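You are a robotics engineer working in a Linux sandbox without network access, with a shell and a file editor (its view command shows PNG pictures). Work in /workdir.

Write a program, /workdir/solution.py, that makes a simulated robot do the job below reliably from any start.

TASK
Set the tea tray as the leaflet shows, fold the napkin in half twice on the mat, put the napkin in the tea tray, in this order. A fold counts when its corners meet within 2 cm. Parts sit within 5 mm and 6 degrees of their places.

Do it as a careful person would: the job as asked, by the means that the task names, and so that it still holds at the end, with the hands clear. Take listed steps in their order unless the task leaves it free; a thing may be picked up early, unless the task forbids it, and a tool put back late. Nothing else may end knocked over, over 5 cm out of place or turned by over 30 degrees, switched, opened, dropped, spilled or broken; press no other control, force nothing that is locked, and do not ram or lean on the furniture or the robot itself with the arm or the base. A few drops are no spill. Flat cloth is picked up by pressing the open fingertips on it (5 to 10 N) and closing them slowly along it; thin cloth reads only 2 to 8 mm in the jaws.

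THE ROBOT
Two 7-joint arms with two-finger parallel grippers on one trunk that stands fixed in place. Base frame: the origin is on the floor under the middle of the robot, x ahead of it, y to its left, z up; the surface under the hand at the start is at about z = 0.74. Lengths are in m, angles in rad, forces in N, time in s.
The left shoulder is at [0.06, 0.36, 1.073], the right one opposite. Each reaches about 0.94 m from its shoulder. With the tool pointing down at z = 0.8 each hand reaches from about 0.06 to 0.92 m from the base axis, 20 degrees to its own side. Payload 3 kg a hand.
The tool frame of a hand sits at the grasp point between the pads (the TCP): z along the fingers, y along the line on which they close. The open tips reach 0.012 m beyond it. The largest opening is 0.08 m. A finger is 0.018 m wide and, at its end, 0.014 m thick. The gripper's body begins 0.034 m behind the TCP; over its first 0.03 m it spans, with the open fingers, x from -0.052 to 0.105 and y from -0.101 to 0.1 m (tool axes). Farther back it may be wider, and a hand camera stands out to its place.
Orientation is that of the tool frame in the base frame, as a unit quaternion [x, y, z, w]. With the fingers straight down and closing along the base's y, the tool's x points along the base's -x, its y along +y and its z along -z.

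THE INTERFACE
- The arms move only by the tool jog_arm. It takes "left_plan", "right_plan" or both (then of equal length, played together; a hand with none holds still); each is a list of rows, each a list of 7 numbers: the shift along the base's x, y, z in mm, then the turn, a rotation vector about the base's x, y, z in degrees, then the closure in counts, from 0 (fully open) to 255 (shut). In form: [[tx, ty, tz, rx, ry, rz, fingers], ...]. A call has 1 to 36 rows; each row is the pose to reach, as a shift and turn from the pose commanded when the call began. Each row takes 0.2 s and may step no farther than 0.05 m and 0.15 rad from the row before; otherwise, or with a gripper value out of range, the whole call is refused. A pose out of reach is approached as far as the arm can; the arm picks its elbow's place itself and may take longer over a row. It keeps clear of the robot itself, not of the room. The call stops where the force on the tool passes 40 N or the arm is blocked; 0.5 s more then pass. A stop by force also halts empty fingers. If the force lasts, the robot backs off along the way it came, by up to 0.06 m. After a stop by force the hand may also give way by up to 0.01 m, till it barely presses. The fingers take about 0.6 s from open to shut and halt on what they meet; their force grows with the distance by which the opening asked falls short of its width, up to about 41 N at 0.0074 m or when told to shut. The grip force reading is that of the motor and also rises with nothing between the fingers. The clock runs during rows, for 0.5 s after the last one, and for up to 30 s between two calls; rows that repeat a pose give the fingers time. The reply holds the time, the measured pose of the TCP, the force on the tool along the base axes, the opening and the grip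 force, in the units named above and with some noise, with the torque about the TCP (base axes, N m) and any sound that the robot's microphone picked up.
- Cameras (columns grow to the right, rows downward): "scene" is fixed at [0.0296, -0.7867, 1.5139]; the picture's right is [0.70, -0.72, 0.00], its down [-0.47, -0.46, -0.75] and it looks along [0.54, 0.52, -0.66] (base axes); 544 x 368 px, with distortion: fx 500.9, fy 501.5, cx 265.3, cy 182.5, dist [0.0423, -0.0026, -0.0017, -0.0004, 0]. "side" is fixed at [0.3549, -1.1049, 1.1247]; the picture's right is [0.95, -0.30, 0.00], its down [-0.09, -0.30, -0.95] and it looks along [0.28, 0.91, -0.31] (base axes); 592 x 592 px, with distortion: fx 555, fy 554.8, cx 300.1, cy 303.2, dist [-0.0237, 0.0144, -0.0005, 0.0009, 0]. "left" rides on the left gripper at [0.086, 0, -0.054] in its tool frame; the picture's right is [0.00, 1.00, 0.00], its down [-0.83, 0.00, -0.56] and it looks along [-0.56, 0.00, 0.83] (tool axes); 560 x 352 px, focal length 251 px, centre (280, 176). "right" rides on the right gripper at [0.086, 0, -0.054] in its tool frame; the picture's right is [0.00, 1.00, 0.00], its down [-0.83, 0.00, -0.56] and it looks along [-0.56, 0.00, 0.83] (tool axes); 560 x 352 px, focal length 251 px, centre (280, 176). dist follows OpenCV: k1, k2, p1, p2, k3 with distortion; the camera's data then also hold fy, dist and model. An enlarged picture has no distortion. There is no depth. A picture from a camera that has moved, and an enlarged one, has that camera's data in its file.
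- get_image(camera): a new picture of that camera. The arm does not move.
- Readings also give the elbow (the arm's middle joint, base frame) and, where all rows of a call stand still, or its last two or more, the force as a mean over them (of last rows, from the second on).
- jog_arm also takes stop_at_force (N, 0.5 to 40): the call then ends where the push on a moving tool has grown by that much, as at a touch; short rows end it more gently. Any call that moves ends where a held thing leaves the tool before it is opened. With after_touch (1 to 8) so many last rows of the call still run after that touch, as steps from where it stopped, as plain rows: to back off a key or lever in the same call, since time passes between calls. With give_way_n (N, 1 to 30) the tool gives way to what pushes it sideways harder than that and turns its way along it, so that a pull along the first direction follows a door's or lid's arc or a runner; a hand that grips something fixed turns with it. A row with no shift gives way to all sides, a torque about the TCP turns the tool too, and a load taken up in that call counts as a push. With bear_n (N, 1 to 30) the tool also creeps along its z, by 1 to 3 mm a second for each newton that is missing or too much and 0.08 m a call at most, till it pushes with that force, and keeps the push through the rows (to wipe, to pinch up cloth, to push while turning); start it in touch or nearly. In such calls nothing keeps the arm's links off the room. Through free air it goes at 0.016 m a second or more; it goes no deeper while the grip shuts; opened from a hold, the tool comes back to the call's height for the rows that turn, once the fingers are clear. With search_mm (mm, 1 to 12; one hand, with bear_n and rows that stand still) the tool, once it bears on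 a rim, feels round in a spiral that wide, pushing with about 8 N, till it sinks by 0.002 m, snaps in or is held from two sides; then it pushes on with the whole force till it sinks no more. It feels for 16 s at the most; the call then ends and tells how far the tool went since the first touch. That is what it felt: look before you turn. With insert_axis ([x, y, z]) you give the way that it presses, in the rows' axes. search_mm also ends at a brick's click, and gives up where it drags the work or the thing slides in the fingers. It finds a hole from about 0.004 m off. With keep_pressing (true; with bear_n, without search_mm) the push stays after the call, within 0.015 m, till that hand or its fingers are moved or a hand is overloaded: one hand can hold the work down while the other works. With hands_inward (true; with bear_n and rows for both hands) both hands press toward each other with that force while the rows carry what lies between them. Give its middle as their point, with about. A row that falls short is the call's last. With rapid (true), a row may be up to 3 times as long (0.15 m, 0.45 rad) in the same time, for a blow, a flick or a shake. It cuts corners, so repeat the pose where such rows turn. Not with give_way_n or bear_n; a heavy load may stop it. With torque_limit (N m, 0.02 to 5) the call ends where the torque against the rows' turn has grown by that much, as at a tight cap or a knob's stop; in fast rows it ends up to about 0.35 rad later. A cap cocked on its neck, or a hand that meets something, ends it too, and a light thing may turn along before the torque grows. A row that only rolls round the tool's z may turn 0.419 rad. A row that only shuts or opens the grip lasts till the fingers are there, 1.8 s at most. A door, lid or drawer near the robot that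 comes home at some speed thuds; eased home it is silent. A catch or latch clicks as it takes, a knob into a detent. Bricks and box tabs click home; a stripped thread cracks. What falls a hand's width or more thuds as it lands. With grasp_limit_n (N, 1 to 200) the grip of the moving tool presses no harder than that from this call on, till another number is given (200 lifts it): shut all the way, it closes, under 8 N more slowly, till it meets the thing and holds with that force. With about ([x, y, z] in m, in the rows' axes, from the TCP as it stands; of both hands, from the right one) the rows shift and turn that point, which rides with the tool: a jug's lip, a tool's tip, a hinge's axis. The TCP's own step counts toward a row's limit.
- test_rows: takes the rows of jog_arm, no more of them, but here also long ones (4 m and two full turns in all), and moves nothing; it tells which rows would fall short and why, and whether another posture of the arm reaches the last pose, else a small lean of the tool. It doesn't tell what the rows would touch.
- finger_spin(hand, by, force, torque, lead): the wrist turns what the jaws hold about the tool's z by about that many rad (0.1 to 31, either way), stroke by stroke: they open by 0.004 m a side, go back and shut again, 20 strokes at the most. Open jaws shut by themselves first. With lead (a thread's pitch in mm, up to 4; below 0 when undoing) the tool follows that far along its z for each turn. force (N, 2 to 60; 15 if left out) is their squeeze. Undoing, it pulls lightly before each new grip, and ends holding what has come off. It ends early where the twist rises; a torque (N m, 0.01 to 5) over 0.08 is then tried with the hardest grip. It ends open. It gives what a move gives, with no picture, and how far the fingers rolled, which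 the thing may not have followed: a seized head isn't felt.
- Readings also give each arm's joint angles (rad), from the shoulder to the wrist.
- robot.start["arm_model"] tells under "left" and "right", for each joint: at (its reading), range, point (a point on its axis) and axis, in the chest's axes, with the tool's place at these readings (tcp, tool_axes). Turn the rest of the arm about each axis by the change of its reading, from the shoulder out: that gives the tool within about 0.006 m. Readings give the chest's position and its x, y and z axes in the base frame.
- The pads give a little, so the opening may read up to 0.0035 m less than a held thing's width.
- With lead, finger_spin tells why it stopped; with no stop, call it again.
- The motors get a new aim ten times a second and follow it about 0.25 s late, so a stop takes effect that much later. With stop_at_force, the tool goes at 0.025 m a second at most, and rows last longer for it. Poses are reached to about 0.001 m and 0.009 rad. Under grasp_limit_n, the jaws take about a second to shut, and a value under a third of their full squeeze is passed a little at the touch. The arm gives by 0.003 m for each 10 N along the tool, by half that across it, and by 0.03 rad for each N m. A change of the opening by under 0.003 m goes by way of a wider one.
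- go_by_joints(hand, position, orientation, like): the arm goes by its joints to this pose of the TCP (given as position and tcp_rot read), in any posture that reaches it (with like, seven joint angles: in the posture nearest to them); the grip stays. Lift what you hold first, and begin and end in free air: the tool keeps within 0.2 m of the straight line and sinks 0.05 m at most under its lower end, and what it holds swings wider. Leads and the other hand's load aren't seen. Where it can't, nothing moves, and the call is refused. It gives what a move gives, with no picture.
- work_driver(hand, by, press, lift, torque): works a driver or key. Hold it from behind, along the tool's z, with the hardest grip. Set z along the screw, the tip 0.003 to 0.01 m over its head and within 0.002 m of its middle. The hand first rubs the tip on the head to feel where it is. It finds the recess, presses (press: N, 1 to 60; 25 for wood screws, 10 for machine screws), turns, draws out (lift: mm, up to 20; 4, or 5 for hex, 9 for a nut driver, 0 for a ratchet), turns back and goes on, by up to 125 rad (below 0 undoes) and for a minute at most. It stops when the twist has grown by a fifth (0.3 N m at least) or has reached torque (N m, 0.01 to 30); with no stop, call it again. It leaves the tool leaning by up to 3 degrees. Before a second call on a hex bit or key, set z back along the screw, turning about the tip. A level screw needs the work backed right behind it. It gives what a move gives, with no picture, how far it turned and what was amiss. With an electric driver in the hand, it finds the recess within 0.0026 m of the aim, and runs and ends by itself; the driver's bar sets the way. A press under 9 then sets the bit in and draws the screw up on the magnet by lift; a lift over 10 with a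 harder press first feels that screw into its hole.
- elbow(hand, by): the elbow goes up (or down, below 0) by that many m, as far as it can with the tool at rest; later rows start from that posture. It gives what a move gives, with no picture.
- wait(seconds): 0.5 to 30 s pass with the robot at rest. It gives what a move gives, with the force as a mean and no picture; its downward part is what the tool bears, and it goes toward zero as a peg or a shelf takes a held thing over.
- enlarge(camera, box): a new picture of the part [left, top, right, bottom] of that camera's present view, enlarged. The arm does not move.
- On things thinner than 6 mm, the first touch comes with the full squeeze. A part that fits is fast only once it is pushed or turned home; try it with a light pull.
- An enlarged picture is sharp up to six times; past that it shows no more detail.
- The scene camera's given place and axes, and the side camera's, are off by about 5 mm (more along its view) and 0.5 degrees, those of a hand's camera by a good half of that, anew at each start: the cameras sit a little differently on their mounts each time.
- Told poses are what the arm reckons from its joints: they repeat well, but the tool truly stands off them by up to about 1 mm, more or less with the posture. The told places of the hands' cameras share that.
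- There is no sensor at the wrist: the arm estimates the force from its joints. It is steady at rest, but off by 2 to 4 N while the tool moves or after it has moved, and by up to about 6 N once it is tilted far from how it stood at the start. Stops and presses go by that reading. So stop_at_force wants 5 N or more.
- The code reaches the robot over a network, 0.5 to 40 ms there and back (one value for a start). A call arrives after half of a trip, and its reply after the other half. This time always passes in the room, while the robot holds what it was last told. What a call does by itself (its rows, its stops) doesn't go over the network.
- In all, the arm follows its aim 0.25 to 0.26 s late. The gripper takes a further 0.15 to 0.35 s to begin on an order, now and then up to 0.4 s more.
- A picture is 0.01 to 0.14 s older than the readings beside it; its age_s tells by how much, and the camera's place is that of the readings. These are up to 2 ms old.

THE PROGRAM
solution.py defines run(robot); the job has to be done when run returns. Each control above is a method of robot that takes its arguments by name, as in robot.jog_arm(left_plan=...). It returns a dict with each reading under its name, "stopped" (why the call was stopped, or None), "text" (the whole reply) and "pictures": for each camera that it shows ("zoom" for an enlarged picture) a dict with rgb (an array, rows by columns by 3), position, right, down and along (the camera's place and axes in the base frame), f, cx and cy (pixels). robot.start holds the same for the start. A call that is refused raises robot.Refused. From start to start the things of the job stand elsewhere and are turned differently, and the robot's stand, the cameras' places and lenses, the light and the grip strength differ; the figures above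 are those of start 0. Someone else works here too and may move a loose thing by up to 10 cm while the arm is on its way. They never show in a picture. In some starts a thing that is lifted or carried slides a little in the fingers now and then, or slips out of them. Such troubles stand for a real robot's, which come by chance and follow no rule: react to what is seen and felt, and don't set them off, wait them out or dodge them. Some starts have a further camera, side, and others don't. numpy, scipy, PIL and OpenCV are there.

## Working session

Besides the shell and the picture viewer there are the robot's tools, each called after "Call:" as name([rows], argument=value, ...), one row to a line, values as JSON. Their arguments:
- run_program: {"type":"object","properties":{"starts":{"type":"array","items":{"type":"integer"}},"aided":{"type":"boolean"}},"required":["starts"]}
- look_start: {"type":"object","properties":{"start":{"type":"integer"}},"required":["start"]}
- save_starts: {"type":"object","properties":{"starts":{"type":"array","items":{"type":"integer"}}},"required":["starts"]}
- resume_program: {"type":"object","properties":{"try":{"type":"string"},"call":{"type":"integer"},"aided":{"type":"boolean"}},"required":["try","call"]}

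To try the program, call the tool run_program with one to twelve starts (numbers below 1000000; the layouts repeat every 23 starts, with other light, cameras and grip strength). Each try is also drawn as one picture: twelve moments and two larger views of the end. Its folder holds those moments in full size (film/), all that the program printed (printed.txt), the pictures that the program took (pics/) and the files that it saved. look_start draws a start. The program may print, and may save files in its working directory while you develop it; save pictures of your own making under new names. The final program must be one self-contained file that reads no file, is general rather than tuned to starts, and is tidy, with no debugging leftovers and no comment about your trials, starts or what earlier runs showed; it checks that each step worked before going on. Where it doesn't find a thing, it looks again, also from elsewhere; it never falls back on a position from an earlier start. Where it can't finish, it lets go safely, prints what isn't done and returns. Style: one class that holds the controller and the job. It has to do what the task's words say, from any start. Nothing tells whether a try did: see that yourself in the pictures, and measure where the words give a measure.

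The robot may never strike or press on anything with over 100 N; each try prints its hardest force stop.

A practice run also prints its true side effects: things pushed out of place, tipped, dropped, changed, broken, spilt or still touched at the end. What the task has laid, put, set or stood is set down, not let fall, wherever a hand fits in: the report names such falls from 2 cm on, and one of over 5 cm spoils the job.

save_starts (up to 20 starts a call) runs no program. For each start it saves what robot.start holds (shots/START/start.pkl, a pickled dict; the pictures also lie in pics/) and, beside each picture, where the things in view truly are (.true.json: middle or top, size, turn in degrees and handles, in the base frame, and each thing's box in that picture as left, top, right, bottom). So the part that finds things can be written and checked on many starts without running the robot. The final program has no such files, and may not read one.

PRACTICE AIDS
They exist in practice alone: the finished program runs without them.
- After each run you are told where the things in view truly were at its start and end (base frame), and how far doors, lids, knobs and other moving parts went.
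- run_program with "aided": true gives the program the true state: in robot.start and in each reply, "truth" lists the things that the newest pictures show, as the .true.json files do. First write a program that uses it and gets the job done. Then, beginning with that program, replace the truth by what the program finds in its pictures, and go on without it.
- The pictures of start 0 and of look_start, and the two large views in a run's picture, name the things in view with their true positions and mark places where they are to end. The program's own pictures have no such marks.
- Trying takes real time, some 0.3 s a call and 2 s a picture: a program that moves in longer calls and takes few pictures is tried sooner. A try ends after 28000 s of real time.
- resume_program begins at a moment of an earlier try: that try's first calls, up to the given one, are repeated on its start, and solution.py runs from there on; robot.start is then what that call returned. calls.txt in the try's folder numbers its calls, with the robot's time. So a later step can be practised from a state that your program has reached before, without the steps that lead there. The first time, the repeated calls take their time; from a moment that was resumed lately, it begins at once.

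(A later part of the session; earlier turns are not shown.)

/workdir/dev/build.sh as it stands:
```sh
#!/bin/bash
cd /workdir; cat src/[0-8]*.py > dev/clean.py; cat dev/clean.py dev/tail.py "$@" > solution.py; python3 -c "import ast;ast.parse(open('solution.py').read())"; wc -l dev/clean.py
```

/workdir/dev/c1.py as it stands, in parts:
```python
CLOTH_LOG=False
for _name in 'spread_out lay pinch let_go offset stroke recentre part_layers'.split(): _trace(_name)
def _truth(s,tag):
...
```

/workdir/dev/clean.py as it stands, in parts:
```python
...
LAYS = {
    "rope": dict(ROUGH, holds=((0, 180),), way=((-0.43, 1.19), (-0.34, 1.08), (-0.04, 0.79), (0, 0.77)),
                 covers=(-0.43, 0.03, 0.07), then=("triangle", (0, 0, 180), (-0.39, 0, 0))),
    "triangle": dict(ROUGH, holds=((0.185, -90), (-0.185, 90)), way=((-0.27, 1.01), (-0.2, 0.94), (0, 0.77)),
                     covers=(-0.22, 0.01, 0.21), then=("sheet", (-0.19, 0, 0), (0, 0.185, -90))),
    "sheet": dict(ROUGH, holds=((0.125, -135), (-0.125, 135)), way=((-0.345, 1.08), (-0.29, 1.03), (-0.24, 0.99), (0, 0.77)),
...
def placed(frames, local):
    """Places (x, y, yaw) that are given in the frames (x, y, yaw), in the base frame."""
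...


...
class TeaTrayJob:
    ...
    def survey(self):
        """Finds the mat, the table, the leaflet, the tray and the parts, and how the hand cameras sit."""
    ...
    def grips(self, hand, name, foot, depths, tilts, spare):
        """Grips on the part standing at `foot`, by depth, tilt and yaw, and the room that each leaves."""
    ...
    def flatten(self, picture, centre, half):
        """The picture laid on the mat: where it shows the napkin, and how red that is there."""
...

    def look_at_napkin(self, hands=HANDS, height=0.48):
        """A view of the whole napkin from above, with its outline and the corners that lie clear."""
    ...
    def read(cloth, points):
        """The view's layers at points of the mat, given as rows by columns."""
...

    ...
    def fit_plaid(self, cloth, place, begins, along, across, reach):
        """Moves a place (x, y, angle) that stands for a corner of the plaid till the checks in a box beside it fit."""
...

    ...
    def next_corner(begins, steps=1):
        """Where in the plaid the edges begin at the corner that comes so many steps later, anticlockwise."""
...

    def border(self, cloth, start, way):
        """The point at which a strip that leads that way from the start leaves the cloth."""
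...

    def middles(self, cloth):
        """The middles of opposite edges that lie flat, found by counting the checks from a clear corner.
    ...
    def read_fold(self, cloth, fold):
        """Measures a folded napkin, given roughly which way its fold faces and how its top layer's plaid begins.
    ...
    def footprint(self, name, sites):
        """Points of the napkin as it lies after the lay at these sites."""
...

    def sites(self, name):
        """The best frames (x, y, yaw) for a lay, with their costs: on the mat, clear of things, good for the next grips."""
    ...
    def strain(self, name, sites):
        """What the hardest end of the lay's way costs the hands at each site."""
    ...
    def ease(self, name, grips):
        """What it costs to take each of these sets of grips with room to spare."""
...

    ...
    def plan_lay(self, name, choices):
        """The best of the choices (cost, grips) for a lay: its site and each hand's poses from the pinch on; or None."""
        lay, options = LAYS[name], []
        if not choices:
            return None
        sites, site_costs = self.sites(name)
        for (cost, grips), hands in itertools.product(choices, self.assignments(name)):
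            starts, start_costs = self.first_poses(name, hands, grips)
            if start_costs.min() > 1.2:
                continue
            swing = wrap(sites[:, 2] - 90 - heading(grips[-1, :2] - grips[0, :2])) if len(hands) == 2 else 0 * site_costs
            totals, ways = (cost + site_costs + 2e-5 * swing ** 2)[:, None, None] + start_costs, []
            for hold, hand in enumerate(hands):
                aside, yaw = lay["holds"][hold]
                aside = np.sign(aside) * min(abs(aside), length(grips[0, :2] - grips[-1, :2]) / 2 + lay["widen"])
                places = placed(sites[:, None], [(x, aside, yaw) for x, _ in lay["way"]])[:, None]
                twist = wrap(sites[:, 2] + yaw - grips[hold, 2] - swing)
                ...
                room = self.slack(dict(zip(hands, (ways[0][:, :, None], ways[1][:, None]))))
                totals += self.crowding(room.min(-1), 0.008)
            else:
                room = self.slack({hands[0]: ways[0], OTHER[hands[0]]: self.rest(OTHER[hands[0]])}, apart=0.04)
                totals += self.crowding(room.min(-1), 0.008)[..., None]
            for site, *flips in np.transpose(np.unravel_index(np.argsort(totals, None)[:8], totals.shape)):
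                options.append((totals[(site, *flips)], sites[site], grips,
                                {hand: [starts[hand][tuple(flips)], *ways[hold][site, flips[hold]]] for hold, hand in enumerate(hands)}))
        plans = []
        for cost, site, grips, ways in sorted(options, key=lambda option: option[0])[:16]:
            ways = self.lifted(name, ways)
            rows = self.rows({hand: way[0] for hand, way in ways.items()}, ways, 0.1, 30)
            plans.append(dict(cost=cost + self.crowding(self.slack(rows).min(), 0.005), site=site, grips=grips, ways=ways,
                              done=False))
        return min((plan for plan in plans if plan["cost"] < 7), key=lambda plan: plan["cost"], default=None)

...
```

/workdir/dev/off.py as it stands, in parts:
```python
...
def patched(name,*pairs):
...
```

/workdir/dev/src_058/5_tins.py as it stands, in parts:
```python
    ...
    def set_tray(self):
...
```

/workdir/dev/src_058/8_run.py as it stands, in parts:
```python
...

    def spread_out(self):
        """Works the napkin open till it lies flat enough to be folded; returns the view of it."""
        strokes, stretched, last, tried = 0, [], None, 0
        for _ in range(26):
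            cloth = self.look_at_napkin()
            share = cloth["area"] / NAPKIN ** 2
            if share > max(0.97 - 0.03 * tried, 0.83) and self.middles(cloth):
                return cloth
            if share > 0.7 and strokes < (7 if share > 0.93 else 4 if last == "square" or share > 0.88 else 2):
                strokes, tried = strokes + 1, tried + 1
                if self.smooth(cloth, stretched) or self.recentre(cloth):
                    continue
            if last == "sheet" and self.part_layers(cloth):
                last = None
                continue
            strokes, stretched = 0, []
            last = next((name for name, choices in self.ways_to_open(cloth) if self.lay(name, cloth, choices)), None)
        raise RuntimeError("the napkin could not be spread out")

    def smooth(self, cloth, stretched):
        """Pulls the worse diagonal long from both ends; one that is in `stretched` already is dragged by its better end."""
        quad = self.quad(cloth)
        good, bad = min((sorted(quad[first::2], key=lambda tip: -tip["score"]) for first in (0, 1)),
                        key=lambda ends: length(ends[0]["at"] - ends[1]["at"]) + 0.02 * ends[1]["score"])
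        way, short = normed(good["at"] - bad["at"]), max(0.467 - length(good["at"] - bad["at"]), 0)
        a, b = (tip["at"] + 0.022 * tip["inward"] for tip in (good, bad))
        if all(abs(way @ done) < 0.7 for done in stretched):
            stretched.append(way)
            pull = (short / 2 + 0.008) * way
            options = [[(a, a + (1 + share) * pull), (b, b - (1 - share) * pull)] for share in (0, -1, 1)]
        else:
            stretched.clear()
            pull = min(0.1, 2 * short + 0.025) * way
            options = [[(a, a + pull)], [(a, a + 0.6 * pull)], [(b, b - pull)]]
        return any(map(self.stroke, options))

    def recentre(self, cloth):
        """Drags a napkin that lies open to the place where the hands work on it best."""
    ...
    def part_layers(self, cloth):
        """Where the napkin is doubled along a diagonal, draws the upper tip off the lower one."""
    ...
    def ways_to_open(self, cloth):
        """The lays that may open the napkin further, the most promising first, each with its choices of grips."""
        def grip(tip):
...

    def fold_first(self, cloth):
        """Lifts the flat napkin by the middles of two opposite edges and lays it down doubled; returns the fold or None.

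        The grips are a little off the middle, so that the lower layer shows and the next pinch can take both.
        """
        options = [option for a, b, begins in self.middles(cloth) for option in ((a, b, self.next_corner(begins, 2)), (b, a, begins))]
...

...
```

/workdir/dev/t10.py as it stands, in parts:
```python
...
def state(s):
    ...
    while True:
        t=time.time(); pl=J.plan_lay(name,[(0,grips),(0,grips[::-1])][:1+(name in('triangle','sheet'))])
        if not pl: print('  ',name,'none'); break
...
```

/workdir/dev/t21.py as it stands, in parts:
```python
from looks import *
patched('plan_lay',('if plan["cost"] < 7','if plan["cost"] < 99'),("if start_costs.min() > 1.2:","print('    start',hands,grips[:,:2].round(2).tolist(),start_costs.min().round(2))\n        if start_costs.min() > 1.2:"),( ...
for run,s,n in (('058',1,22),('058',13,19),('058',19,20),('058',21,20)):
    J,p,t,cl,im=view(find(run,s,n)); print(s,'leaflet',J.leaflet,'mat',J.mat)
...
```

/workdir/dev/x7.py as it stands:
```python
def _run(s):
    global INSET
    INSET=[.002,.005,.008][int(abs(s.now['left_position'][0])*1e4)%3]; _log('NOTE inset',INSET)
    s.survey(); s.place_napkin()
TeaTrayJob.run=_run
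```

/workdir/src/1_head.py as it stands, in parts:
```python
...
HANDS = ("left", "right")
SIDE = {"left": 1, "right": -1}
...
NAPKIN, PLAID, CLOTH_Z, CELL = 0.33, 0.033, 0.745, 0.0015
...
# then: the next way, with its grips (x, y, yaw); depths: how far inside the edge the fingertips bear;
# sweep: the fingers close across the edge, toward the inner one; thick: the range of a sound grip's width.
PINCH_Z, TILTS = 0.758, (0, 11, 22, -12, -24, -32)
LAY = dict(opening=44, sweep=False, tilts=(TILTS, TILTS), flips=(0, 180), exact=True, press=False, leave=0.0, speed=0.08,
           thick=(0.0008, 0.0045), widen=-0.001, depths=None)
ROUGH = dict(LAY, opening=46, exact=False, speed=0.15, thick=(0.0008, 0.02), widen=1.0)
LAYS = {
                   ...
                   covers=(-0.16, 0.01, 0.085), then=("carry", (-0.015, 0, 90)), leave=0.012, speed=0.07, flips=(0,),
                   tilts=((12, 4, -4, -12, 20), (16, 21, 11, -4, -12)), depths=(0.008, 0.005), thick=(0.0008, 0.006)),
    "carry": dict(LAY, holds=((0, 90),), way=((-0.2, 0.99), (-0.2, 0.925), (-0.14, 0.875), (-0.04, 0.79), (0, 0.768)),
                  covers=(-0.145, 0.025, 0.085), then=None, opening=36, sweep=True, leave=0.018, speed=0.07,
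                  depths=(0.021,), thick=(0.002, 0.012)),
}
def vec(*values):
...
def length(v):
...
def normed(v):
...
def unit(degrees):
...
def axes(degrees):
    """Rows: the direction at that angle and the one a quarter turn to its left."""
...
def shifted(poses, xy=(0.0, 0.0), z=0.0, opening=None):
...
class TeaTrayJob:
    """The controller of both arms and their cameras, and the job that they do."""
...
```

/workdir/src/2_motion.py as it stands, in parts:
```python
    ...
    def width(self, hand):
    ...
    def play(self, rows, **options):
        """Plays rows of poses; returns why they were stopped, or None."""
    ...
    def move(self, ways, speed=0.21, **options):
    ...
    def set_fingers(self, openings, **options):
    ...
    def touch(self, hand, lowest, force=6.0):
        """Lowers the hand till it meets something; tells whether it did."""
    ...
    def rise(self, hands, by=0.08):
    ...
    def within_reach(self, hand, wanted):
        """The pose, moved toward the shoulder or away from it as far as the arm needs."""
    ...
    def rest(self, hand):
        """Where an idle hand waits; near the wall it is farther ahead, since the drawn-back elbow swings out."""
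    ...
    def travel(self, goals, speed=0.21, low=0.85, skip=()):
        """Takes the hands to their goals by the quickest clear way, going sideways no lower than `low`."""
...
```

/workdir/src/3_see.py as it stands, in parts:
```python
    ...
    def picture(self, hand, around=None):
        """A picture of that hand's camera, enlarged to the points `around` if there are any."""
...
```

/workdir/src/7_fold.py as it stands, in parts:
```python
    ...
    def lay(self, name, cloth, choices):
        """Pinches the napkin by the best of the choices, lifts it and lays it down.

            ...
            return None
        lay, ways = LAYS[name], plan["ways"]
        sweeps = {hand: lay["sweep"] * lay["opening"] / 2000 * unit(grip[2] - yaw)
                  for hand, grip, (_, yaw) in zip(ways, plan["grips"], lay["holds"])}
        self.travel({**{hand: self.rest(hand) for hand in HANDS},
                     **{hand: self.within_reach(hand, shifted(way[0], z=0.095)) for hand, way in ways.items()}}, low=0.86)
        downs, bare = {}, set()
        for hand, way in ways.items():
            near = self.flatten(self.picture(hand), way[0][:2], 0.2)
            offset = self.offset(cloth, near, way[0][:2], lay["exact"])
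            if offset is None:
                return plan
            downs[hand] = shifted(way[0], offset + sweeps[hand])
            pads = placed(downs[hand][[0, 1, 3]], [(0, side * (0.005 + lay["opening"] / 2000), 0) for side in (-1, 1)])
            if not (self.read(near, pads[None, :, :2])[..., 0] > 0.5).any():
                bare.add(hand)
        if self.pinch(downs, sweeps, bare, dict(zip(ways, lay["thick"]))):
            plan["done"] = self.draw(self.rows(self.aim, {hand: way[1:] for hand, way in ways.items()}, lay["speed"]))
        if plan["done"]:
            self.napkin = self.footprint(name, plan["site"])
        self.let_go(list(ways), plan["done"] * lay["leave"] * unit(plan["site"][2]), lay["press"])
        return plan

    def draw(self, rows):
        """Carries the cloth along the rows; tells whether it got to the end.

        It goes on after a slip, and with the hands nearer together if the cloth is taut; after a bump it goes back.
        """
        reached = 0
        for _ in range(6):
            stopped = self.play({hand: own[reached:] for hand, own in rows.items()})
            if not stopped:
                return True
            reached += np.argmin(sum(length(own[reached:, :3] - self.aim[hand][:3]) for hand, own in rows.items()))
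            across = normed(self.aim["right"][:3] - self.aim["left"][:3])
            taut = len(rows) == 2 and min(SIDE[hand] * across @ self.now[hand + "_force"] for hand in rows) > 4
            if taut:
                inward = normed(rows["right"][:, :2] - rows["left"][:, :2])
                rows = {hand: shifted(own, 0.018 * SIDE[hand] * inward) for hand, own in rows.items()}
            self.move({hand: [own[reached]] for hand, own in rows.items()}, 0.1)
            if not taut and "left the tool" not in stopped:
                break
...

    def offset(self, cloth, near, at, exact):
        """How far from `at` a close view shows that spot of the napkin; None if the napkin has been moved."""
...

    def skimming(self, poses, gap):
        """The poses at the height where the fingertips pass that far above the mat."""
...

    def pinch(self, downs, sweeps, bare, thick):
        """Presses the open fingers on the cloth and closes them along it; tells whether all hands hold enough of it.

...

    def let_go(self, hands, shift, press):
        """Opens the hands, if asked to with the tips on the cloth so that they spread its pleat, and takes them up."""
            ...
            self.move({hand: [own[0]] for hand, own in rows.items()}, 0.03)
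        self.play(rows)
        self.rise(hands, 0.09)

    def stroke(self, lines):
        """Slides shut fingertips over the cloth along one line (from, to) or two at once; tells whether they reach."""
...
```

```bash
cd /workdir/dev; cat > t24.py <<'EOF'
from t10 import *
patched('plan_lay',('if plan["cost"] < 7','if plan["cost"] < 99'),("if start_costs.min() > 1.2:","print('    start',hands,grips[:,:2].round(2).tolist(),start_costs.min().round(2))\n        if start_costs.min() > 1.2:"),("    plans = []","    plans = []; print('  best totals',np.sort([o[0] for o in options])[:3])"))
for s in sys.argv[1:]:
    J=state(s); print('start',s,'mat',J.mat,'leaf',J.leaflet,'wall',J.wall)
    for prev in ('sheet','square'):
        S,C=J.sites(prev); st=J.strain(prev,S); k=np.argsort(C+st)[:3]
        print(prev,np.c_[S[k],C[k],st[k],J.ease('first',placed(S[k][:,None],LAYS[prev]['then'][1:]))].round(2).tolist())
    for prev in ('first','second'):
        S,C=J.sites(prev); st=J.strain(prev,S); k=np.argsort(C+st)[:6]
        print(prev); print(np.c_[S[k],C[k],st[k],J.ease(LAYS[prev]['then'][0],placed(S[k][:,None],LAYS[prev]['then'][1:]))].round(2))
EOF
python3 t24.py 13 21 17 1
```

```text
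start 13 mat [ 0.78  -0.145  0.   ] leaf [ 0.5351  0.0173 -1.5     0.21  ] wall -0.6489999999999998
sheet [[0.85, -0.05, 0.0, 0.48, 0.91, 0.06], [0.83, -0.05, 0.0, 0.72, 0.72, 0.06], [0.81, -0.11, 45.0, 1.2, 0.26, 0.35]]
square [[0.84, -0.05, 0.0, 0.75, 0.79, 0.06], [0.84, -0.08, 0.0, 0.67, 0.9, 0.03], [0.86, -0.05, 0.0, 0.51, 1.22, 0.06]]
first
[[  0.74  -0.16 270.     0.92   4.37   0.36]
 [  0.72  -0.07  90.     1.92   4.12   0.8 ]
 [  0.72  -0.13 270.     0.76   5.63   0.  ]
 [  0.74  -0.19 270.     1.87   5.19   1.01]
 [  0.72  -0.16 270.     0.88   6.67   0.09]
 [  0.66  -0.05 150.     6.48   1.12   4.04]]
second
[[  0.64  -0.02 180.     0.06   0.1    0.01]
 [  0.66  -0.02 180.     0.04   0.15   0.  ]
 [  0.64   0.01 180.     0.05   0.19   0.  ]
 [  0.66  -0.05 180.     0.07   0.18   0.02]
 [  0.64  -0.05 180.     0.12   0.15   0.06]
 [  0.64  -0.08 180.     0.21   0.12   0.12]]
start 21 mat [ 0.73  -0.145  0.   ] leaf [ 0.5174 -0.0692 -1.5     0.2102] wall -0.6529999999999998
sheet [[0.82, -0.05, 0.0, 0.44, 0.29, 0.0], [0.82, -0.08, 0.0, 0.41, 0.41, 0.0], [0.58, -0.02, 180.0, 0.34, 0.5, 0.0]]
square [[0.83, -0.05, 0.0, 0.47, 0.38, 0.0], [0.83, -0.08, 0.0, 0.44, 0.47, 0.0], [0.85, -0.05, 0.0, 0.25, 0.71, 0.0]]
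first
[[  0.73  -0.13 270.     0.08   2.02   0.03]
 [  0.75  -0.19 270.     0.89   1.45   0.48]
 [  0.67  -0.12 240.     0.98   1.7    0.26]
 [  0.73  -0.13 285.     0.54   2.28   0.  ]
 [  0.73  -0.16 270.     0.35   2.48   0.22]
 [  0.69  -0.04  90.     0.66   2.18   0.  ]]
second
[[  0.64  -0.05 180.     0.03   0.06   0.  ]
 [  0.64  -0.02 180.     0.04   0.06   0.  ]
 [  0.62  -0.02 180.     0.08   0.03   0.03]
 [  0.62   0.01 180.     0.09   0.03   0.03]
 [  0.64  -0.08 180.     0.02   0.12   0.  ]
 [  0.64  -0.01 165.     0.04   0.1    0.  ]]
start 17 mat [ 0.73  -0.145  0.   ] leaf [ 0.4904 -0.0815 -6.5     0.2104] wall 0.5970000000000013
sheet [[0.82, -0.05, 0.0, 0.36, 0.29, 0.0], [0.56, -0.05, 180.0, 0.36, 0.33, 0.0], [0.8, -0.02, 0.0, 0.58, 0.12, 0.0]]
square [[0.57, -0.05, 180.0, 0.16, 0.55, 0.0], [0.83, -0.12, 0.0, 0.29, 0.45, 0.0], [0.83, -0.08, 0.0, 0.33, 0.47, 0.0]]
first
[[  0.73  -0.13 270.     0.08   0.52   0.03]
 [  0.71  -0.16 270.     0.16   0.46   0.  ]
 [  0.73  -0.16 270.     0.33   0.35   0.21]
 [  0.71  -0.13 270.     0.18   0.51   0.  ]
 [  0.73  -0.16 285.     0.32   0.38   0.  ]
 [  0.69  -0.05 120.     0.14   0.58   0.  ]]
second
[[  0.62  -0.02 180.     0.04   0.03   0.  ]
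 [  0.62   0.01 180.     0.05   0.03   0.  ]
 [  0.62  -0.08 180.     0.02   0.06   0.  ]
 [  0.64  -0.05 180.     0.03   0.06   0.  ]
 [  0.62  -0.05 180.     0.03   0.06   0.  ]
 [  0.64  -0.02 180.     0.04   0.06   0.  ]]
start 1 mat [ 0.73  -0.045  0.   ] leaf [0.4735 0.0178 1.5    0.21  ] wall -0.5529999999999997
sheet [[0.8, 0.02, 0.0, 0.27, 0.05, 0.0], [0.8, -0.02, 0.0, 0.27, 0.05, 0.0], [0.56, -0.04, 180.0, 0.11, 0.3, 0.0]]
square [[0.55, -0.04, 180.0, 0.12, 0.3, 0.0], [0.55, -0.01, 180.0, 0.12, 0.3, 0.0], [0.55, -0.07, 180.0, 0.12, 0.3, 0.0]]
first
[[  0.71  -0.18 270.     0.16   0.1    0.  ]
 [  0.71   0.18  90.     0.21   0.1    0.01]
 [  0.73  -0.18 270.     0.02   0.3    0.  ]
 [  0.73  -0.15 270.     0.01   0.31   0.  ]
 [  0.73   0.18  90.     0.06   0.3    0.01]
 [  0.71  -0.21 270.     0.17   0.2    0.  ]]
second
[[  0.58  -0.01 180.     0.03   0.     0.  ]
 [  0.58  -0.04 180.     0.02   0.     0.  ]
 [  0.58   0.02 180.     0.03   0.     0.  ]
 [  0.6   -0.06 195.     0.02   0.01   0.  ]
 [  0.6   -0.04 180.     0.02   0.01   0.  ]
 [  0.6   -0.07 180.     0.02   0.01   0.  ]]
```

```bash
cd /workdir; python3 - <<'EOF'
def sub(f,old,new):
    s=open(f).read(); assert s.count(old)==1,(f,old,s.count(old)); open(f,'w').write(s.replace(old,new))
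f='src/1_head.py'
sub(f,"thick: the range of a sound grip's width.","thin, thick: bounds of a sound grip's width.")
sub(f,"thick=(0.0008, 0.0045), widen=-0.001","thin=(0.0008, 0.0008), thick=0.0045, widen=-0.001")
sub(f,"thick=(0.0008, 0.02), widen=1.0","thick=0.02, widen=1.0")
sub(f,"(16, 21, 11, -4, -12)), depths=(0.008, 0.005), thick=(0.0008, 0.006))","(16, 21, 11, 8)), depths=(0.008, 0.0045), thin=(0.0008, 0.0022), thick=0.006)")
sub(f,"depths=(0.021,), thick=(0.002, 0.012))","depths=(0.021,), thin=(0.002,), thick=0.012)")
f='src/7_fold.py'
s=open(f).read()
a=s.index('        lay, ways = LAYS[name], plan["ways"]'); b=s.index('    def offset(')
s=s[:a]+'''        lay, ways = LAYS[name], plan["ways"]
        self.travel({**{hand: self.rest(hand) for hand in HANDS},
                     **{hand: self.within_reach(hand, shifted(way[0], z=0.095)) for hand, way in ways.items()}}, low=0.86)
        grips = {hand: self.aim_grip(lay, hold, hand, way[0], plan["grips"][hold, 2], cloth)
                 for hold, (hand, way) in enumerate(ways.items())}
        if None in grips.values():
            return plan
        if self.pinch(grips):
            rows = self.rows(self.aim, {hand: way[1:] for hand, way in ways.items()}, lay["speed"])
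            if lay["exact"] and len(ways) == 2:
                planned, actual = (length(a[:2] - b[:2]) for a, b in ([way[0] for way in ways.values()], self.aim.values()))
                rows = self.narrowed(rows, np.minimum(np.arange(len(rows["left"])) / 8, 1) * (planned - actual) / 2)
            plan["done"] = self.draw(rows)
        if plan["done"]:
            self.napkin = self.footprint(name, plan["site"])
        self.let_go(list(ways), plan["done"] * lay["leave"] * unit(plan["site"][2]), lay["press"])
        return plan

    def aim_grip(self, lay, hold, hand, down, yaw, cloth):
        """Corrects a planned pinch by a close look; returns how it is to be made, or None if the napkin has been moved."""
        near = self.flatten(self.picture(hand), down[:2], 0.2)
        offset = self.offset(cloth, near, down[:2], lay["exact"])
        if offset is None:
            return None
        down, inward = shifted(down, offset), yaw + 90 * lay["sweep"]
        if lay["depths"]:
            tilt = np.radians(down[4:6] @ unit(inward))
            bearing = 0.012 * np.sin(tilt) - 0.009 * np.clip(tilt / 0.12, -1, 1)
            down[:2] = self.border(near, down[:2] + 0.02 * unit(inward), inward + 180) + (lay["depths"][hold] - bearing) * unit(inward)
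        sweep = lay["sweep"] * lay["opening"] / 2000 * unit(inward)
        down = shifted(down, -sweep)
        pads = placed(down[[0, 1, 3]], [(0, side * (0.005 + lay["opening"] / 2000), 0) for side in (-1, 1)])
        bare = not lay["exact"] and not (self.read(near, pads[None, :, :2])[..., 0] > 0.5).any()
        return dict(down=down, sweep=sweep, bare=bare, thin=lay["thin"][hold], thick=lay["thick"])

    @staticmethod
    def narrowed(rows, by):
        """The rows of both hands, each hand brought that much nearer to the other."""
        inward = normed(rows["right"][:, :2] - rows["left"][:, :2]) * np.reshape(by, (-1, 1))
        return {hand: shifted(own, SIDE[hand] * inward) for hand, own in rows.items()}

    def draw(self, rows):
        """Carries the cloth along the rows; tells whether it got to the end.

        It goes on after a slide, and with the hands nearer together if the cloth is taut; after a bump or a loss it goes back.
        """
        reached = 0
        for _ in range(6):
            stopped = self.play({hand: own[reached:] for hand, own in rows.items()})
            holding = min(map(self.width, rows)) > 0.0006
            if not stopped:
                return holding
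            reached += np.argmin(sum(length(own[reached:, :3] - self.aim[hand][:3]) for hand, own in rows.items()))
            across = normed(self.aim["right"][:3] - self.aim["left"][:3])
            taut = len(rows) == 2 and min(SIDE[hand] * across @ self.now[hand + "_force"] for hand in rows) > 4
            if taut:
                rows = self.narrowed(rows, 0.018)
            self.move({hand: [own[reached]] for hand, own in rows.items()}, 0.1)
            if not holding or not (taut or "left the tool" in stopped):
                break
        self.play({hand: own[reached::-1] for hand, own in rows.items()})
        return False

'''+s[b:]
a=s.index('    def pinch('); b=s.index('    def let_go(')
s=s[:a]+'''    def pinch(self, grips):
        """Presses the open fingers on the cloth, closes them along it and lifts a little; tells whether all grips are sound.

        Hands whose pads stand astride a narrow end, on the bare mat, close just above it.
        """
        shares = np.r_[0, np.linspace(0, 1, 8), 1, 1, 1]
        for attempt in range(3):
            downs = {hand: shifted(grip["down"], opening=grip["down"][6] + 4 * attempt) for hand, grip in grips.items()}
            self.move({hand: [self.skimming(down, gap) for gap in (0.05, 0.012)[min(attempt, 1):]] for hand, down in downs.items()}, 0.1)
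            for hand, down in downs.items():
                self.touch(hand, self.skimming(down, 0.0015 - 0.0004 * attempt if grips[hand]["bare"] else -0.003)[2], 5)
            rows = {hand: shifted(self.aim[hand], shares[:, None] * grips[hand]["sweep"], opening=(1 - shares) * down[6])
                    for hand, down in downs.items()}
            pressing = {hand: own for hand, own in rows.items() if not grips[hand]["bare"]}
            if pressing and not self.play(pressing, bear_n=7, insert_axis=[0, 0, -1], grasp_limit_n=200):
                rows = {hand: own for hand, own in rows.items() if hand not in pressing}
            for hand, own in rows.items():
                own[:, 2] = max(self.aim[hand][2], self.skimming(own[0], 0.0007)[2])
                own[:, 6] = np.minimum(own[:, 6], 1000 * self.width(hand))
            if rows:
                self.play(rows, grasp_limit_n=200)
            self.move({hand: [shifted(self.aim[hand], z=0.012)] for hand in grips}, 0.03)
            grips = {hand: grip for hand, grip in grips.items() if not grip["thin"] < self.width(hand) < grip["thick"]}
            if not grips:
                return True
            self.move({hand: [self.skimming(self.aim[hand], 0.002)] for hand in grips}, 0.05)
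            self.play({hand: shifted(self.aim[hand], opening=shares * downs[hand][6]) for hand in grips})
        return False

'''+s[b:]
open(f,'w').write(s)
sub(f,'''        self.play(rows)
        self.rise(hands, 0.09)''','''        if self.play(rows):
            self.set_fingers(dict.fromkeys(hands, 46))
        self.rise(hands, 0.09)''')

f='src/8_run.py'
s=open(f).read()
a=s.index('    def spread_out('); b=s.index('    def smooth(')
s=s[:a]+'''    def halve(self):
        """Works the napkin open till it lies flat, and makes the first fold; returns that fold or None."""
        strokes, stretched, last, tried = 0, [], None, 0
        for _ in range(30):
            cloth = self.look_at_napkin()
            share = cloth["area"] / NAPKIN ** 2
            edges = self.middles(cloth) if share > max(0.97 - 0.03 * tried, 0.83) else []
            if edges:
                plan, fold = self.fold_first(cloth, edges)
                if fold:
                    return fold
                if plan or self.recentre(cloth):
                    continue
            if share > 0.7 and strokes < (7 if share > 0.93 else 4 if last == "square" or share > 0.88 else 2):
                strokes, tried = strokes + 1, tried + 1
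                if self.smooth(cloth, stretched) or self.recentre(cloth):
                    continue
            if last == "sheet" and self.part_layers(cloth):
                last = None
                continue
            strokes, stretched = 0, []
            last = next((name for name, choices in self.ways_to_open(cloth) if self.lay(name, cloth, choices)), None)
        return None

'''+s[b:]
a=s.index('    def fold_first(')
s=s[:a]+'''    def fold_first(self, cloth, edges):
        """Lifts the flat napkin by the middles of two opposite edges and lays it down doubled; returns plan and fold.

        The grips are a little off the middle, so that the lower layer shows and the next pinch can take both.
        """
        options = [option for a, b, begins in edges for option in ((a, b, self.next_corner(begins, 2)), (b, a, begins))]
        choices = [(0, np.array([placed(left, (0.0045, 0.022, 90)), placed(right, (-0.0045, 0.022, 90))])) for left, right, _ in options]
        plan = self.lay("first", cloth, choices)
        if not plan or not plan["done"]:
            return plan, None
        begins = next(option[2] for option, (_, grips) in zip(options, choices) if grips is plan["grips"])
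        return plan, dict(facing=plan["site"][2], begins=begins, long=NAPKIN)

    def trim(self, fold):
        """Pulls the top layer of the doubled napkin till its corners fit and the lower edge shows; tells if it made a stroke."""
        frame, shown, aside = axes(fold["facing"]), -fold["gaps"][:, 0], fold["gaps"][1, 1]
        worse = 0 if shown[0] > shown[2] else 2
        if abs(aside) > 0.007:
            index = 0 if aside > 0 else 2
            inside, pull = 0.024, (min(0.004 - shown[index], 0), aside)
        elif shown[worse] > 0.011:
            index, inside, pull = worse, 0.024, (0.004 - shown[worse], 0)
        elif shown[1] > 0.013:
            index, inside, pull = 1, 0.024, (0.009 - shown[1], 0)
        elif shown[1] < 0.007:
            index, inside, pull = 1, 0.1, (0.014 - shown[1], 0)
        else:
            return False
        start = fold["tops"][index] + vec(inside, 0.024 * (index - 1)) @ frame
        return self.stroke([(start, start + vec(*pull) @ frame)])

    def quarter(self, fold):
        """Lifts the doubled napkin by the middles of its fold and of its open edge and lays it down; returns the fold or None."""
        for attempt in range(9):
            fold = self.read_fold(self.look_at_napkin(), fold)
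            if not fold:
                return None
            if attempt < 6 and self.trim(fold):
                continue
            cloth, facing = fold["cloth"], fold["facing"]
            begins, frame = self.next_corner(fold["begins"], -1), axes(facing)
            _, far = self.fit_plaid(cloth, vec(*(fold["tops"][1] + NAPKIN / 2 * frame[0]), facing - 90), begins,
                                    (-0.033, 0.033), (-0.06, -0.024), 0.009)
            near = fold["tops"][1] + vec(0.02, fold["gaps"][1, 1] / 2) @ frame
            grips = np.array([[*(self.border(cloth, far[:2] - 0.04 * frame[0], facing) - 0.013 * frame[0]), facing + 180],
                              [*(self.border(cloth, near, facing + 180) + 0.009 * frame[0]), facing]])
            plan = self.lay("second", cloth, [(0, grips + vec(*(0.002 * frame[1]), 0))])
            if not plan:
                return None
            if plan["done"]:
                return dict(facing=plan["site"][2], begins=begins, long=NAPKIN / 2)
        return None

    def stow(self, fold):
        """Takes the folded napkin by the middle of its last fold and lays it in the tray; returns the fold or None."""
        for _ in range(4):
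            fold = self.read_fold(self.look_at_napkin(), fold)
            if not fold:
                return None
            cloth, facing = fold["cloth"], fold["facing"]
            nose = self.border(cloth, fold["tops"][::2].mean(0) + 0.125 * unit(facing), facing)
            plan = self.lay("carry", cloth, [(0, vec(*(nose - 0.021 * unit(facing)), facing + 90)[None])])
            if plan and plan["done"]:
                return self.read_fold(self.look_at_napkin(), dict(fold, facing=plan["site"][2]))
        return None

    def place_napkin(self):
        fold = self.halve()
        fold = fold and self.quarter(fold)
        fold = fold and self.stow(fold)

    def run(self):
        self.survey()
        self.set_tray()
        self.place_napkin()


def run(robot):
    TeaTrayJob(robot).run()
'''
open(f,'w').write(s)
sub('dev/c1.py',"'spread_out lay","'halve quarter stow lay")
open('dev/x7.py','w').write('''def _run(s):
    s.survey(); s.place_napkin()
TeaTrayJob.run=_run
_c5=TeaTrayJob.call
def _c6(s,control,**k):
    if s.now['time']>CAP and control=='enlarge': raise RuntimeError('cap')
    return _c5(s,control,**k)
TeaTrayJob.call=_c6
CAP=520
''')
EOF
grep -n "tray_hand" src/*.py; cat src/5_tins.py
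```

```text
src/1_head.py:147:        self.table = self.mat = self.mat_half = self.leaflet = self.tray = self.wall = self.tray_hand = None
src/4_survey.py:121:        self.tray_hand = "left" if self.tray[1] > 0 else "right"
src/5_tins.py:33:                hand, target = self.tray_hand, at_height(self.pocket(name), TRAY_FLOOR_Z)
src/5_tins.py:59:            picture = self.view([self.tray_hand], target, self.outline(self.tray, TRAY_HALF, 4)[0], 0.44, enlarged=False)
src/7_cloth.py:6:        return [(self.tray_hand,)] if name == "carry" else list(itertools.permutations(HANDS, len(LAYS[name]["holds"])))
    # ---------------------------------------------------------------- setting the tray

    def set_tray(self):
        for _ in range(3):
            for name in PARTS:
                self.seat(name)
            if self.tray_is_set():
                return
        raise RuntimeError("the parts do not stay in their pockets")

    def seated(self, name):
        return name in self.parts and length(self.parts[name][:2] - self.pocket(name)) < 0.0055

    def tray_is_set(self):
        """Looks at the tray, from more sides if need be; a part that doesn't show in its pocket counts as lost."""
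        unseen = set(PARTS)
        for shift in ((0.05, 0), (0.1, 0.09), (0.1, -0.09)):
            picture = self.look_at_tray(shift)
            unseen = {name for name in unseen if not self.find_part(picture, name, self.pocket(name), 0.006)}
            if not unseen:
                return True
        self.parts = {name: foot for name, foot in self.parts.items() if name not in unseen}
        return False

    def seat(self, name):
        """Brings one part into its pocket, by way of a free spot if the hand at the tray can't reach it."""
        for attempt in range(12):
            if name not in self.parts:
                self.search(attempt)
            elif self.seated(name):
                return
            else:
                hand, target = self.tray_hand, at_height(self.pocket(name), TRAY_FLOOR_Z)
                room, hold, grip = self.plan_carry(hand, name, target)
                far = length(self.parts[name][:2] - SHOULDER[hand][:2]) > 0.74
                if room < 0.003 or (far and abs(hold[1]) > 15) or self.parts[name][1] * SIDE[hand] < -0.26:
                    target = self.relay_spot(name)
                    options = [(*self.plan_carry(side, name, target), side) for side in HANDS
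                               if self.parts[name][1] * SIDE[side] > -0.26]
                    room, hold, grip, hand = max(options, key=lambda option: option[0])
                if room < -0.008:
                    del self.parts[name]
                elif self.pick(hand, name, grip):
                    self.put(hand, name, hold, target)
        raise RuntimeError(f"the {name} is not in its pocket")

    def search(self, attempt=0):
        """Looks over the whole table again for the tray and the loose parts, from another side at each attempt."""
        pictures, yaw = [], (0, -35, 35)[attempt % 3]
        for ahead, lean in ((0.46, -14), (0.6, 0)):
            self.travel({hand: pose((ahead, 0.29 * SIDE[hand]), 1.17, yaw * SIDE[hand], (lean, 0)) for hand in HANDS})
            pictures += [self.picture(hand) for hand in HANDS]
        self.find_loose_things(pictures)

    def look_at_tray(self, shift=(0.0, 0.0)):
        """Finds the tray anew, looking at a point that is shifted from its middle; returns the picture."""
        for attempt in range(3):
            target = self.tray[:2] + shift @ axes(self.tray[2])
            picture = self.view([self.tray_hand], target, self.outline(self.tray, TRAY_HALF, 4)[0], 0.44, enlarged=False)
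            score, place = self.fit_tray(picture, self.tray, 0.006, 2)
            if score > 0.5:
                self.place_tray(place)
            if score > 0.5 or self.find_tray([picture]):
                return picture
            self.search(attempt)
        raise RuntimeError("the tray was not found")

    def grips(self, hand, name, foot, depths, tilts, spare):
        """Grips on the part standing at `foot`, by depth, tilt and yaw, and the room that each leaves."""
        radius, height, _ = PARTS[name]
        depth, tilt, yaw = np.meshgrid(depths, tilts, np.arange(-210, 211, 7.5), indexing="ij")
        poses = pose(foot, foot[2] + height - depth, yaw, tilt[..., None] * unit(yaw), min(80, 2000 * radius + spare))
        room = np.minimum(self.slack({hand: poses}, [name]), self.slack({hand: shifted(poses, z=0.06)}, [name]))
        palm = 0.031 - depth * np.cos(np.radians(tilt)) - radius * abs(np.sin(np.radians(tilt)))
        return poses, np.where(palm > 0.002, np.minimum(room, 0.02), -1)

    def plan_carry(self, hand, name, target):
        """The hold (depth, tilt) that suits both where the part stands and the target, its room, and the grip."""
        depths, tilts = vec(0.012, 0.016, 0.02), np.arange(-40, 41, 5.0)
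        poses, here = self.grips(hand, name, self.parts[name], depths, tilts, 20)
        _, there = self.grips(hand, name, target, depths, tilts, 12)
        yaws = poses[0, 0, :, 3]
        room = np.minimum(here[..., None], there[..., None, :])
        worth = (room + 0.15 * (here[..., None] + there[..., None, :]) + 0.5 * depths[:, None, None, None]
                 - 0.0002 * abs(tilts + 2)[:, None, None]
                 - 1.5e-5 * (abs(yaws[:, None] - yaws) + abs(yaws[:, None] - self.aim[hand][3])))
        best = np.unravel_index(np.argmax(worth), worth.shape)
        return room[best], (depths[best[0]], tilts[best[1]]), poses[best[:3]]

    def relay_spot(self, name):
        """A free and level spot that both hands reach."""
        radius, height, _ = PARTS[name]
        spots = self.plane(self.table.mean(0), (self.table[1] - self.table[0]) / 2 - 0.06, 0.02, TABLE_Z).reshape(-1, 3)
        spots = spots[abs(spots[:, 1]) < 0.23]
        mat_edge = (abs((spots[:, :2] - self.mat[:2]) @ axes(self.mat[2]).T) - self.mat_half).max(1)
        free = self.room(spots + UP * 0.02, [name]) - radius - 0.025
        if len(self.napkin):
            free = np.minimum(free, length(spots[:, None, :2] - self.napkin).min(1) - radius - 0.025)
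        keep = (abs(mat_edge) > radius + 0.006) & (free > -0.015) & (length(spots - self.parts[name]) > 0.04)
        spots, free = spots[keep], free[keep]
        if not len(spots):
            raise RuntimeError("there is no free spot on the table")
        yaws = np.arange(-180, 181, 30)
        poses = pose(spots[:, None], TABLE_Z + height - 0.016, yaws)
        reach = [self.slack({hand: poses}, [name]).max(1) for hand in HANDS]
        far = np.max([length(spots[:, :2] - SHOULDER[hand][:2]) for hand in HANDS], 0)
        worth = np.minimum(free, 0.025) + np.minimum(np.min(reach, 0), 0.02) - 0.03 * abs(far - 0.62)
        spot = spots[np.argmax(worth)]
        return at_height(spot, self.ground(spot[:2]))

    def sight(self, hand, grip, above, z, angle):
        """A pose above the grip from which the camera sees the place under it, at height z, at that angle to the tool."""
        high, tilt = shifted(grip, z=above), grip[4:6] @ unit(grip[3])
        eye = self.turn(high).apply(CAMERA_PLACE)
        ahead = -eye[:2] @ unit(grip[3]) - (high[2] + eye[2] - z) * np.tan(np.radians(angle + tilt))
        shares = np.linspace(0, 1, 9)
        options = shifted(high, shares[:, None] * ahead * unit(grip[3]))
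        return self.within_reach(hand, options[np.argmax(np.minimum(self.slack({hand: options}), 0.008) + 0.01 * shares)])

    def pick(self, hand, name, grip):
        """Looks at the part from above it, takes it and lifts it; tells whether the hand has it."""
        (radius, height, _), expected = PARTS[name], self.parts[name]
        goals = {hand: self.sight(hand, grip, 0.1, expected[2] + height, 16)}
        if length(self.aim[OTHER[hand]][:2] - grip[:2]) < 0.3:
            goals[OTHER[hand]] = self.rest(OTHER[hand])
        self.travel(goals, low=0.86)
        found = self.find_part(self.picture(hand), name, expected)
        if not found:
            del self.parts[name]
            return False
        self.parts[name], moved = found[1], found[1] - expected
        if length(moved) > 0.008:
            return False
        grip = shifted(grip, moved, moved[2])
        if self.move({hand: [shifted(grip, z=0.075), shifted(grip, z=0.04)]}, 0.12) or self.move({hand: [grip]}, 0.05):
            self.rise([hand])
            return False
        self.set_fingers({hand: 0}, grasp_limit_n=22)
        if abs(self.width(hand) - 2 * radius) > 0.007:
            self.set_fingers({hand: 80})
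            self.rise([hand])
            return False
        self.load[hand] = name
        self.move({hand: [shifted(self.aim[hand], z=0.025)]}, 0.05)
        return self.still_holds(hand)

    def still_holds(self, hand):
        """Tells whether the hand still has its part; if not, the part counts as lost."""
        name = self.load[hand]
        if abs(self.width(hand) - 2 * PARTS[name][0]) < 0.007:
            return True
        self.load[hand] = None
        self.parts.pop(name, None)
        self.rise([hand], 0.05)
        self.set_fingers({hand: 80})
        return False

    def hold_over(self, hand, name, hold, target):
        """The pose in which the held part stands on the target."""
        poses, room = self.grips(hand, name, target, *hold, 12)
        return shifted(poses.reshape(-1, 7)[np.argmax(room - 1.5e-5 * abs(poses[..., 3] - self.aim[hand][3]))], opening=0)

    def carry(self, hand, goal, hold):
        """Takes the held part to the goal over the other parts; tells whether the hand still has it."""
        goals = {hand: goal}
        if length(self.aim[OTHER[hand]][:2] - goal[:2]) < 0.35:
            goals[OTHER[hand]] = self.rest(OTHER[hand])
        self.travel(goals, 0.18, 0.83 + PARTS[self.load[hand]][1] - hold[0])
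        return self.still_holds(hand)

    def put(self, hand, name, hold, target):
        """Sets the held part down at the target, which is its pocket or a free spot."""
        if target[2] == TRAY_FLOOR_Z:
            if self.insert(hand, name, hold):
                return self.release(hand, name, at_height(self.pocket(name), TRAY_FLOOR_Z))
            target = self.relay_spot(name) if self.load[hand] else None
        if self.load[hand]:
            down = self.hold_over(hand, name, hold, target)
            if self.carry(hand, shifted(down, z=0.09), hold):
                if not self.move({hand: [shifted(down, z=0.025)]}, 0.09):
                    self.touch(hand, down[2] - 0.006)
                if self.still_holds(hand):
                    self.release(hand, name, target)
        return None

    def insert(self, hand, name, hold):
        """Lowers the held part into its pocket, feeling round for it if it lands on the rim; tells whether it is in."""
        for _ in range(3):
            down = self.hold_over(hand, name, hold, at_height(self.pocket(name), TRAY_FLOOR_Z))
            if not self.carry(hand, self.sight(hand, down, 0.13, POCKET_RIM_Z, 12), hold):
                return False
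            score, place = self.fit_tray(self.picture(hand), self.tray, 0.006, 2)
            if score < 0.5:
                self.look_at_tray()
                continue
            self.place_tray(place)
            down = self.hold_over(hand, name, hold, at_height(self.pocket(name), TRAY_FLOOR_Z))
            if not self.carry(hand, shifted(down, z=0.085), hold):
                return False
            if not self.move({hand: [shifted(down, z=0.03)]}, 0.06):
                self.touch(hand, down[2] - 0.004)
                met = self.aim[hand][2]
                if 0.007 < met - down[2] < 0.028:
                    self.play({hand: np.array([self.aim[hand]] * 4)}, bear_n=7, search_mm=4, insert_axis=[0, 0, -1])
                if self.aim[hand][2] < max(down[2] + 0.007, met - 0.01):
                    return self.still_holds(hand)
            self.rise([hand])
            if not self.still_holds(hand):
                return False
        return False

    def release(self, hand, name, foot):
        """Lets go of the part, rises and sees that it stayed; one that clings to a finger is pressed off."""
        radius, height, _ = PARTS[name]
        self.set_fingers({hand: 2000 * radius + 12})
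        down = self.aim[hand]
        self.load[hand], self.parts[name] = None, foot
        for _ in range(3):
            self.rise([hand], 0.075)
            picture = self.picture(hand)
            if self.find_part(picture, name, foot, 0.008):
                return
            between = self.plane(self.aim[hand], (0.008, 0.008), 0.004, self.aim[hand][2] - 0.015) - at_height(radius * unit(down[3]), 0)
            if not np.nanmean(self.sample(dict(picture, clear=picture["clear"] | True), self.part_pixels(picture, name)[0], between)) > 0.8:
                break
            self.move({hand: [shifted(down, z=0.02)]}, 0.05)
            self.touch(hand, down[2] - 0.009, 22)
        if foot[2] != TRAY_FLOOR_Z:
            del self.parts[name]
```

```bash
cd /workdir; dev/build.sh dev/c1.py dev/x7.py
```

```text
1682 dev/clean.py
```

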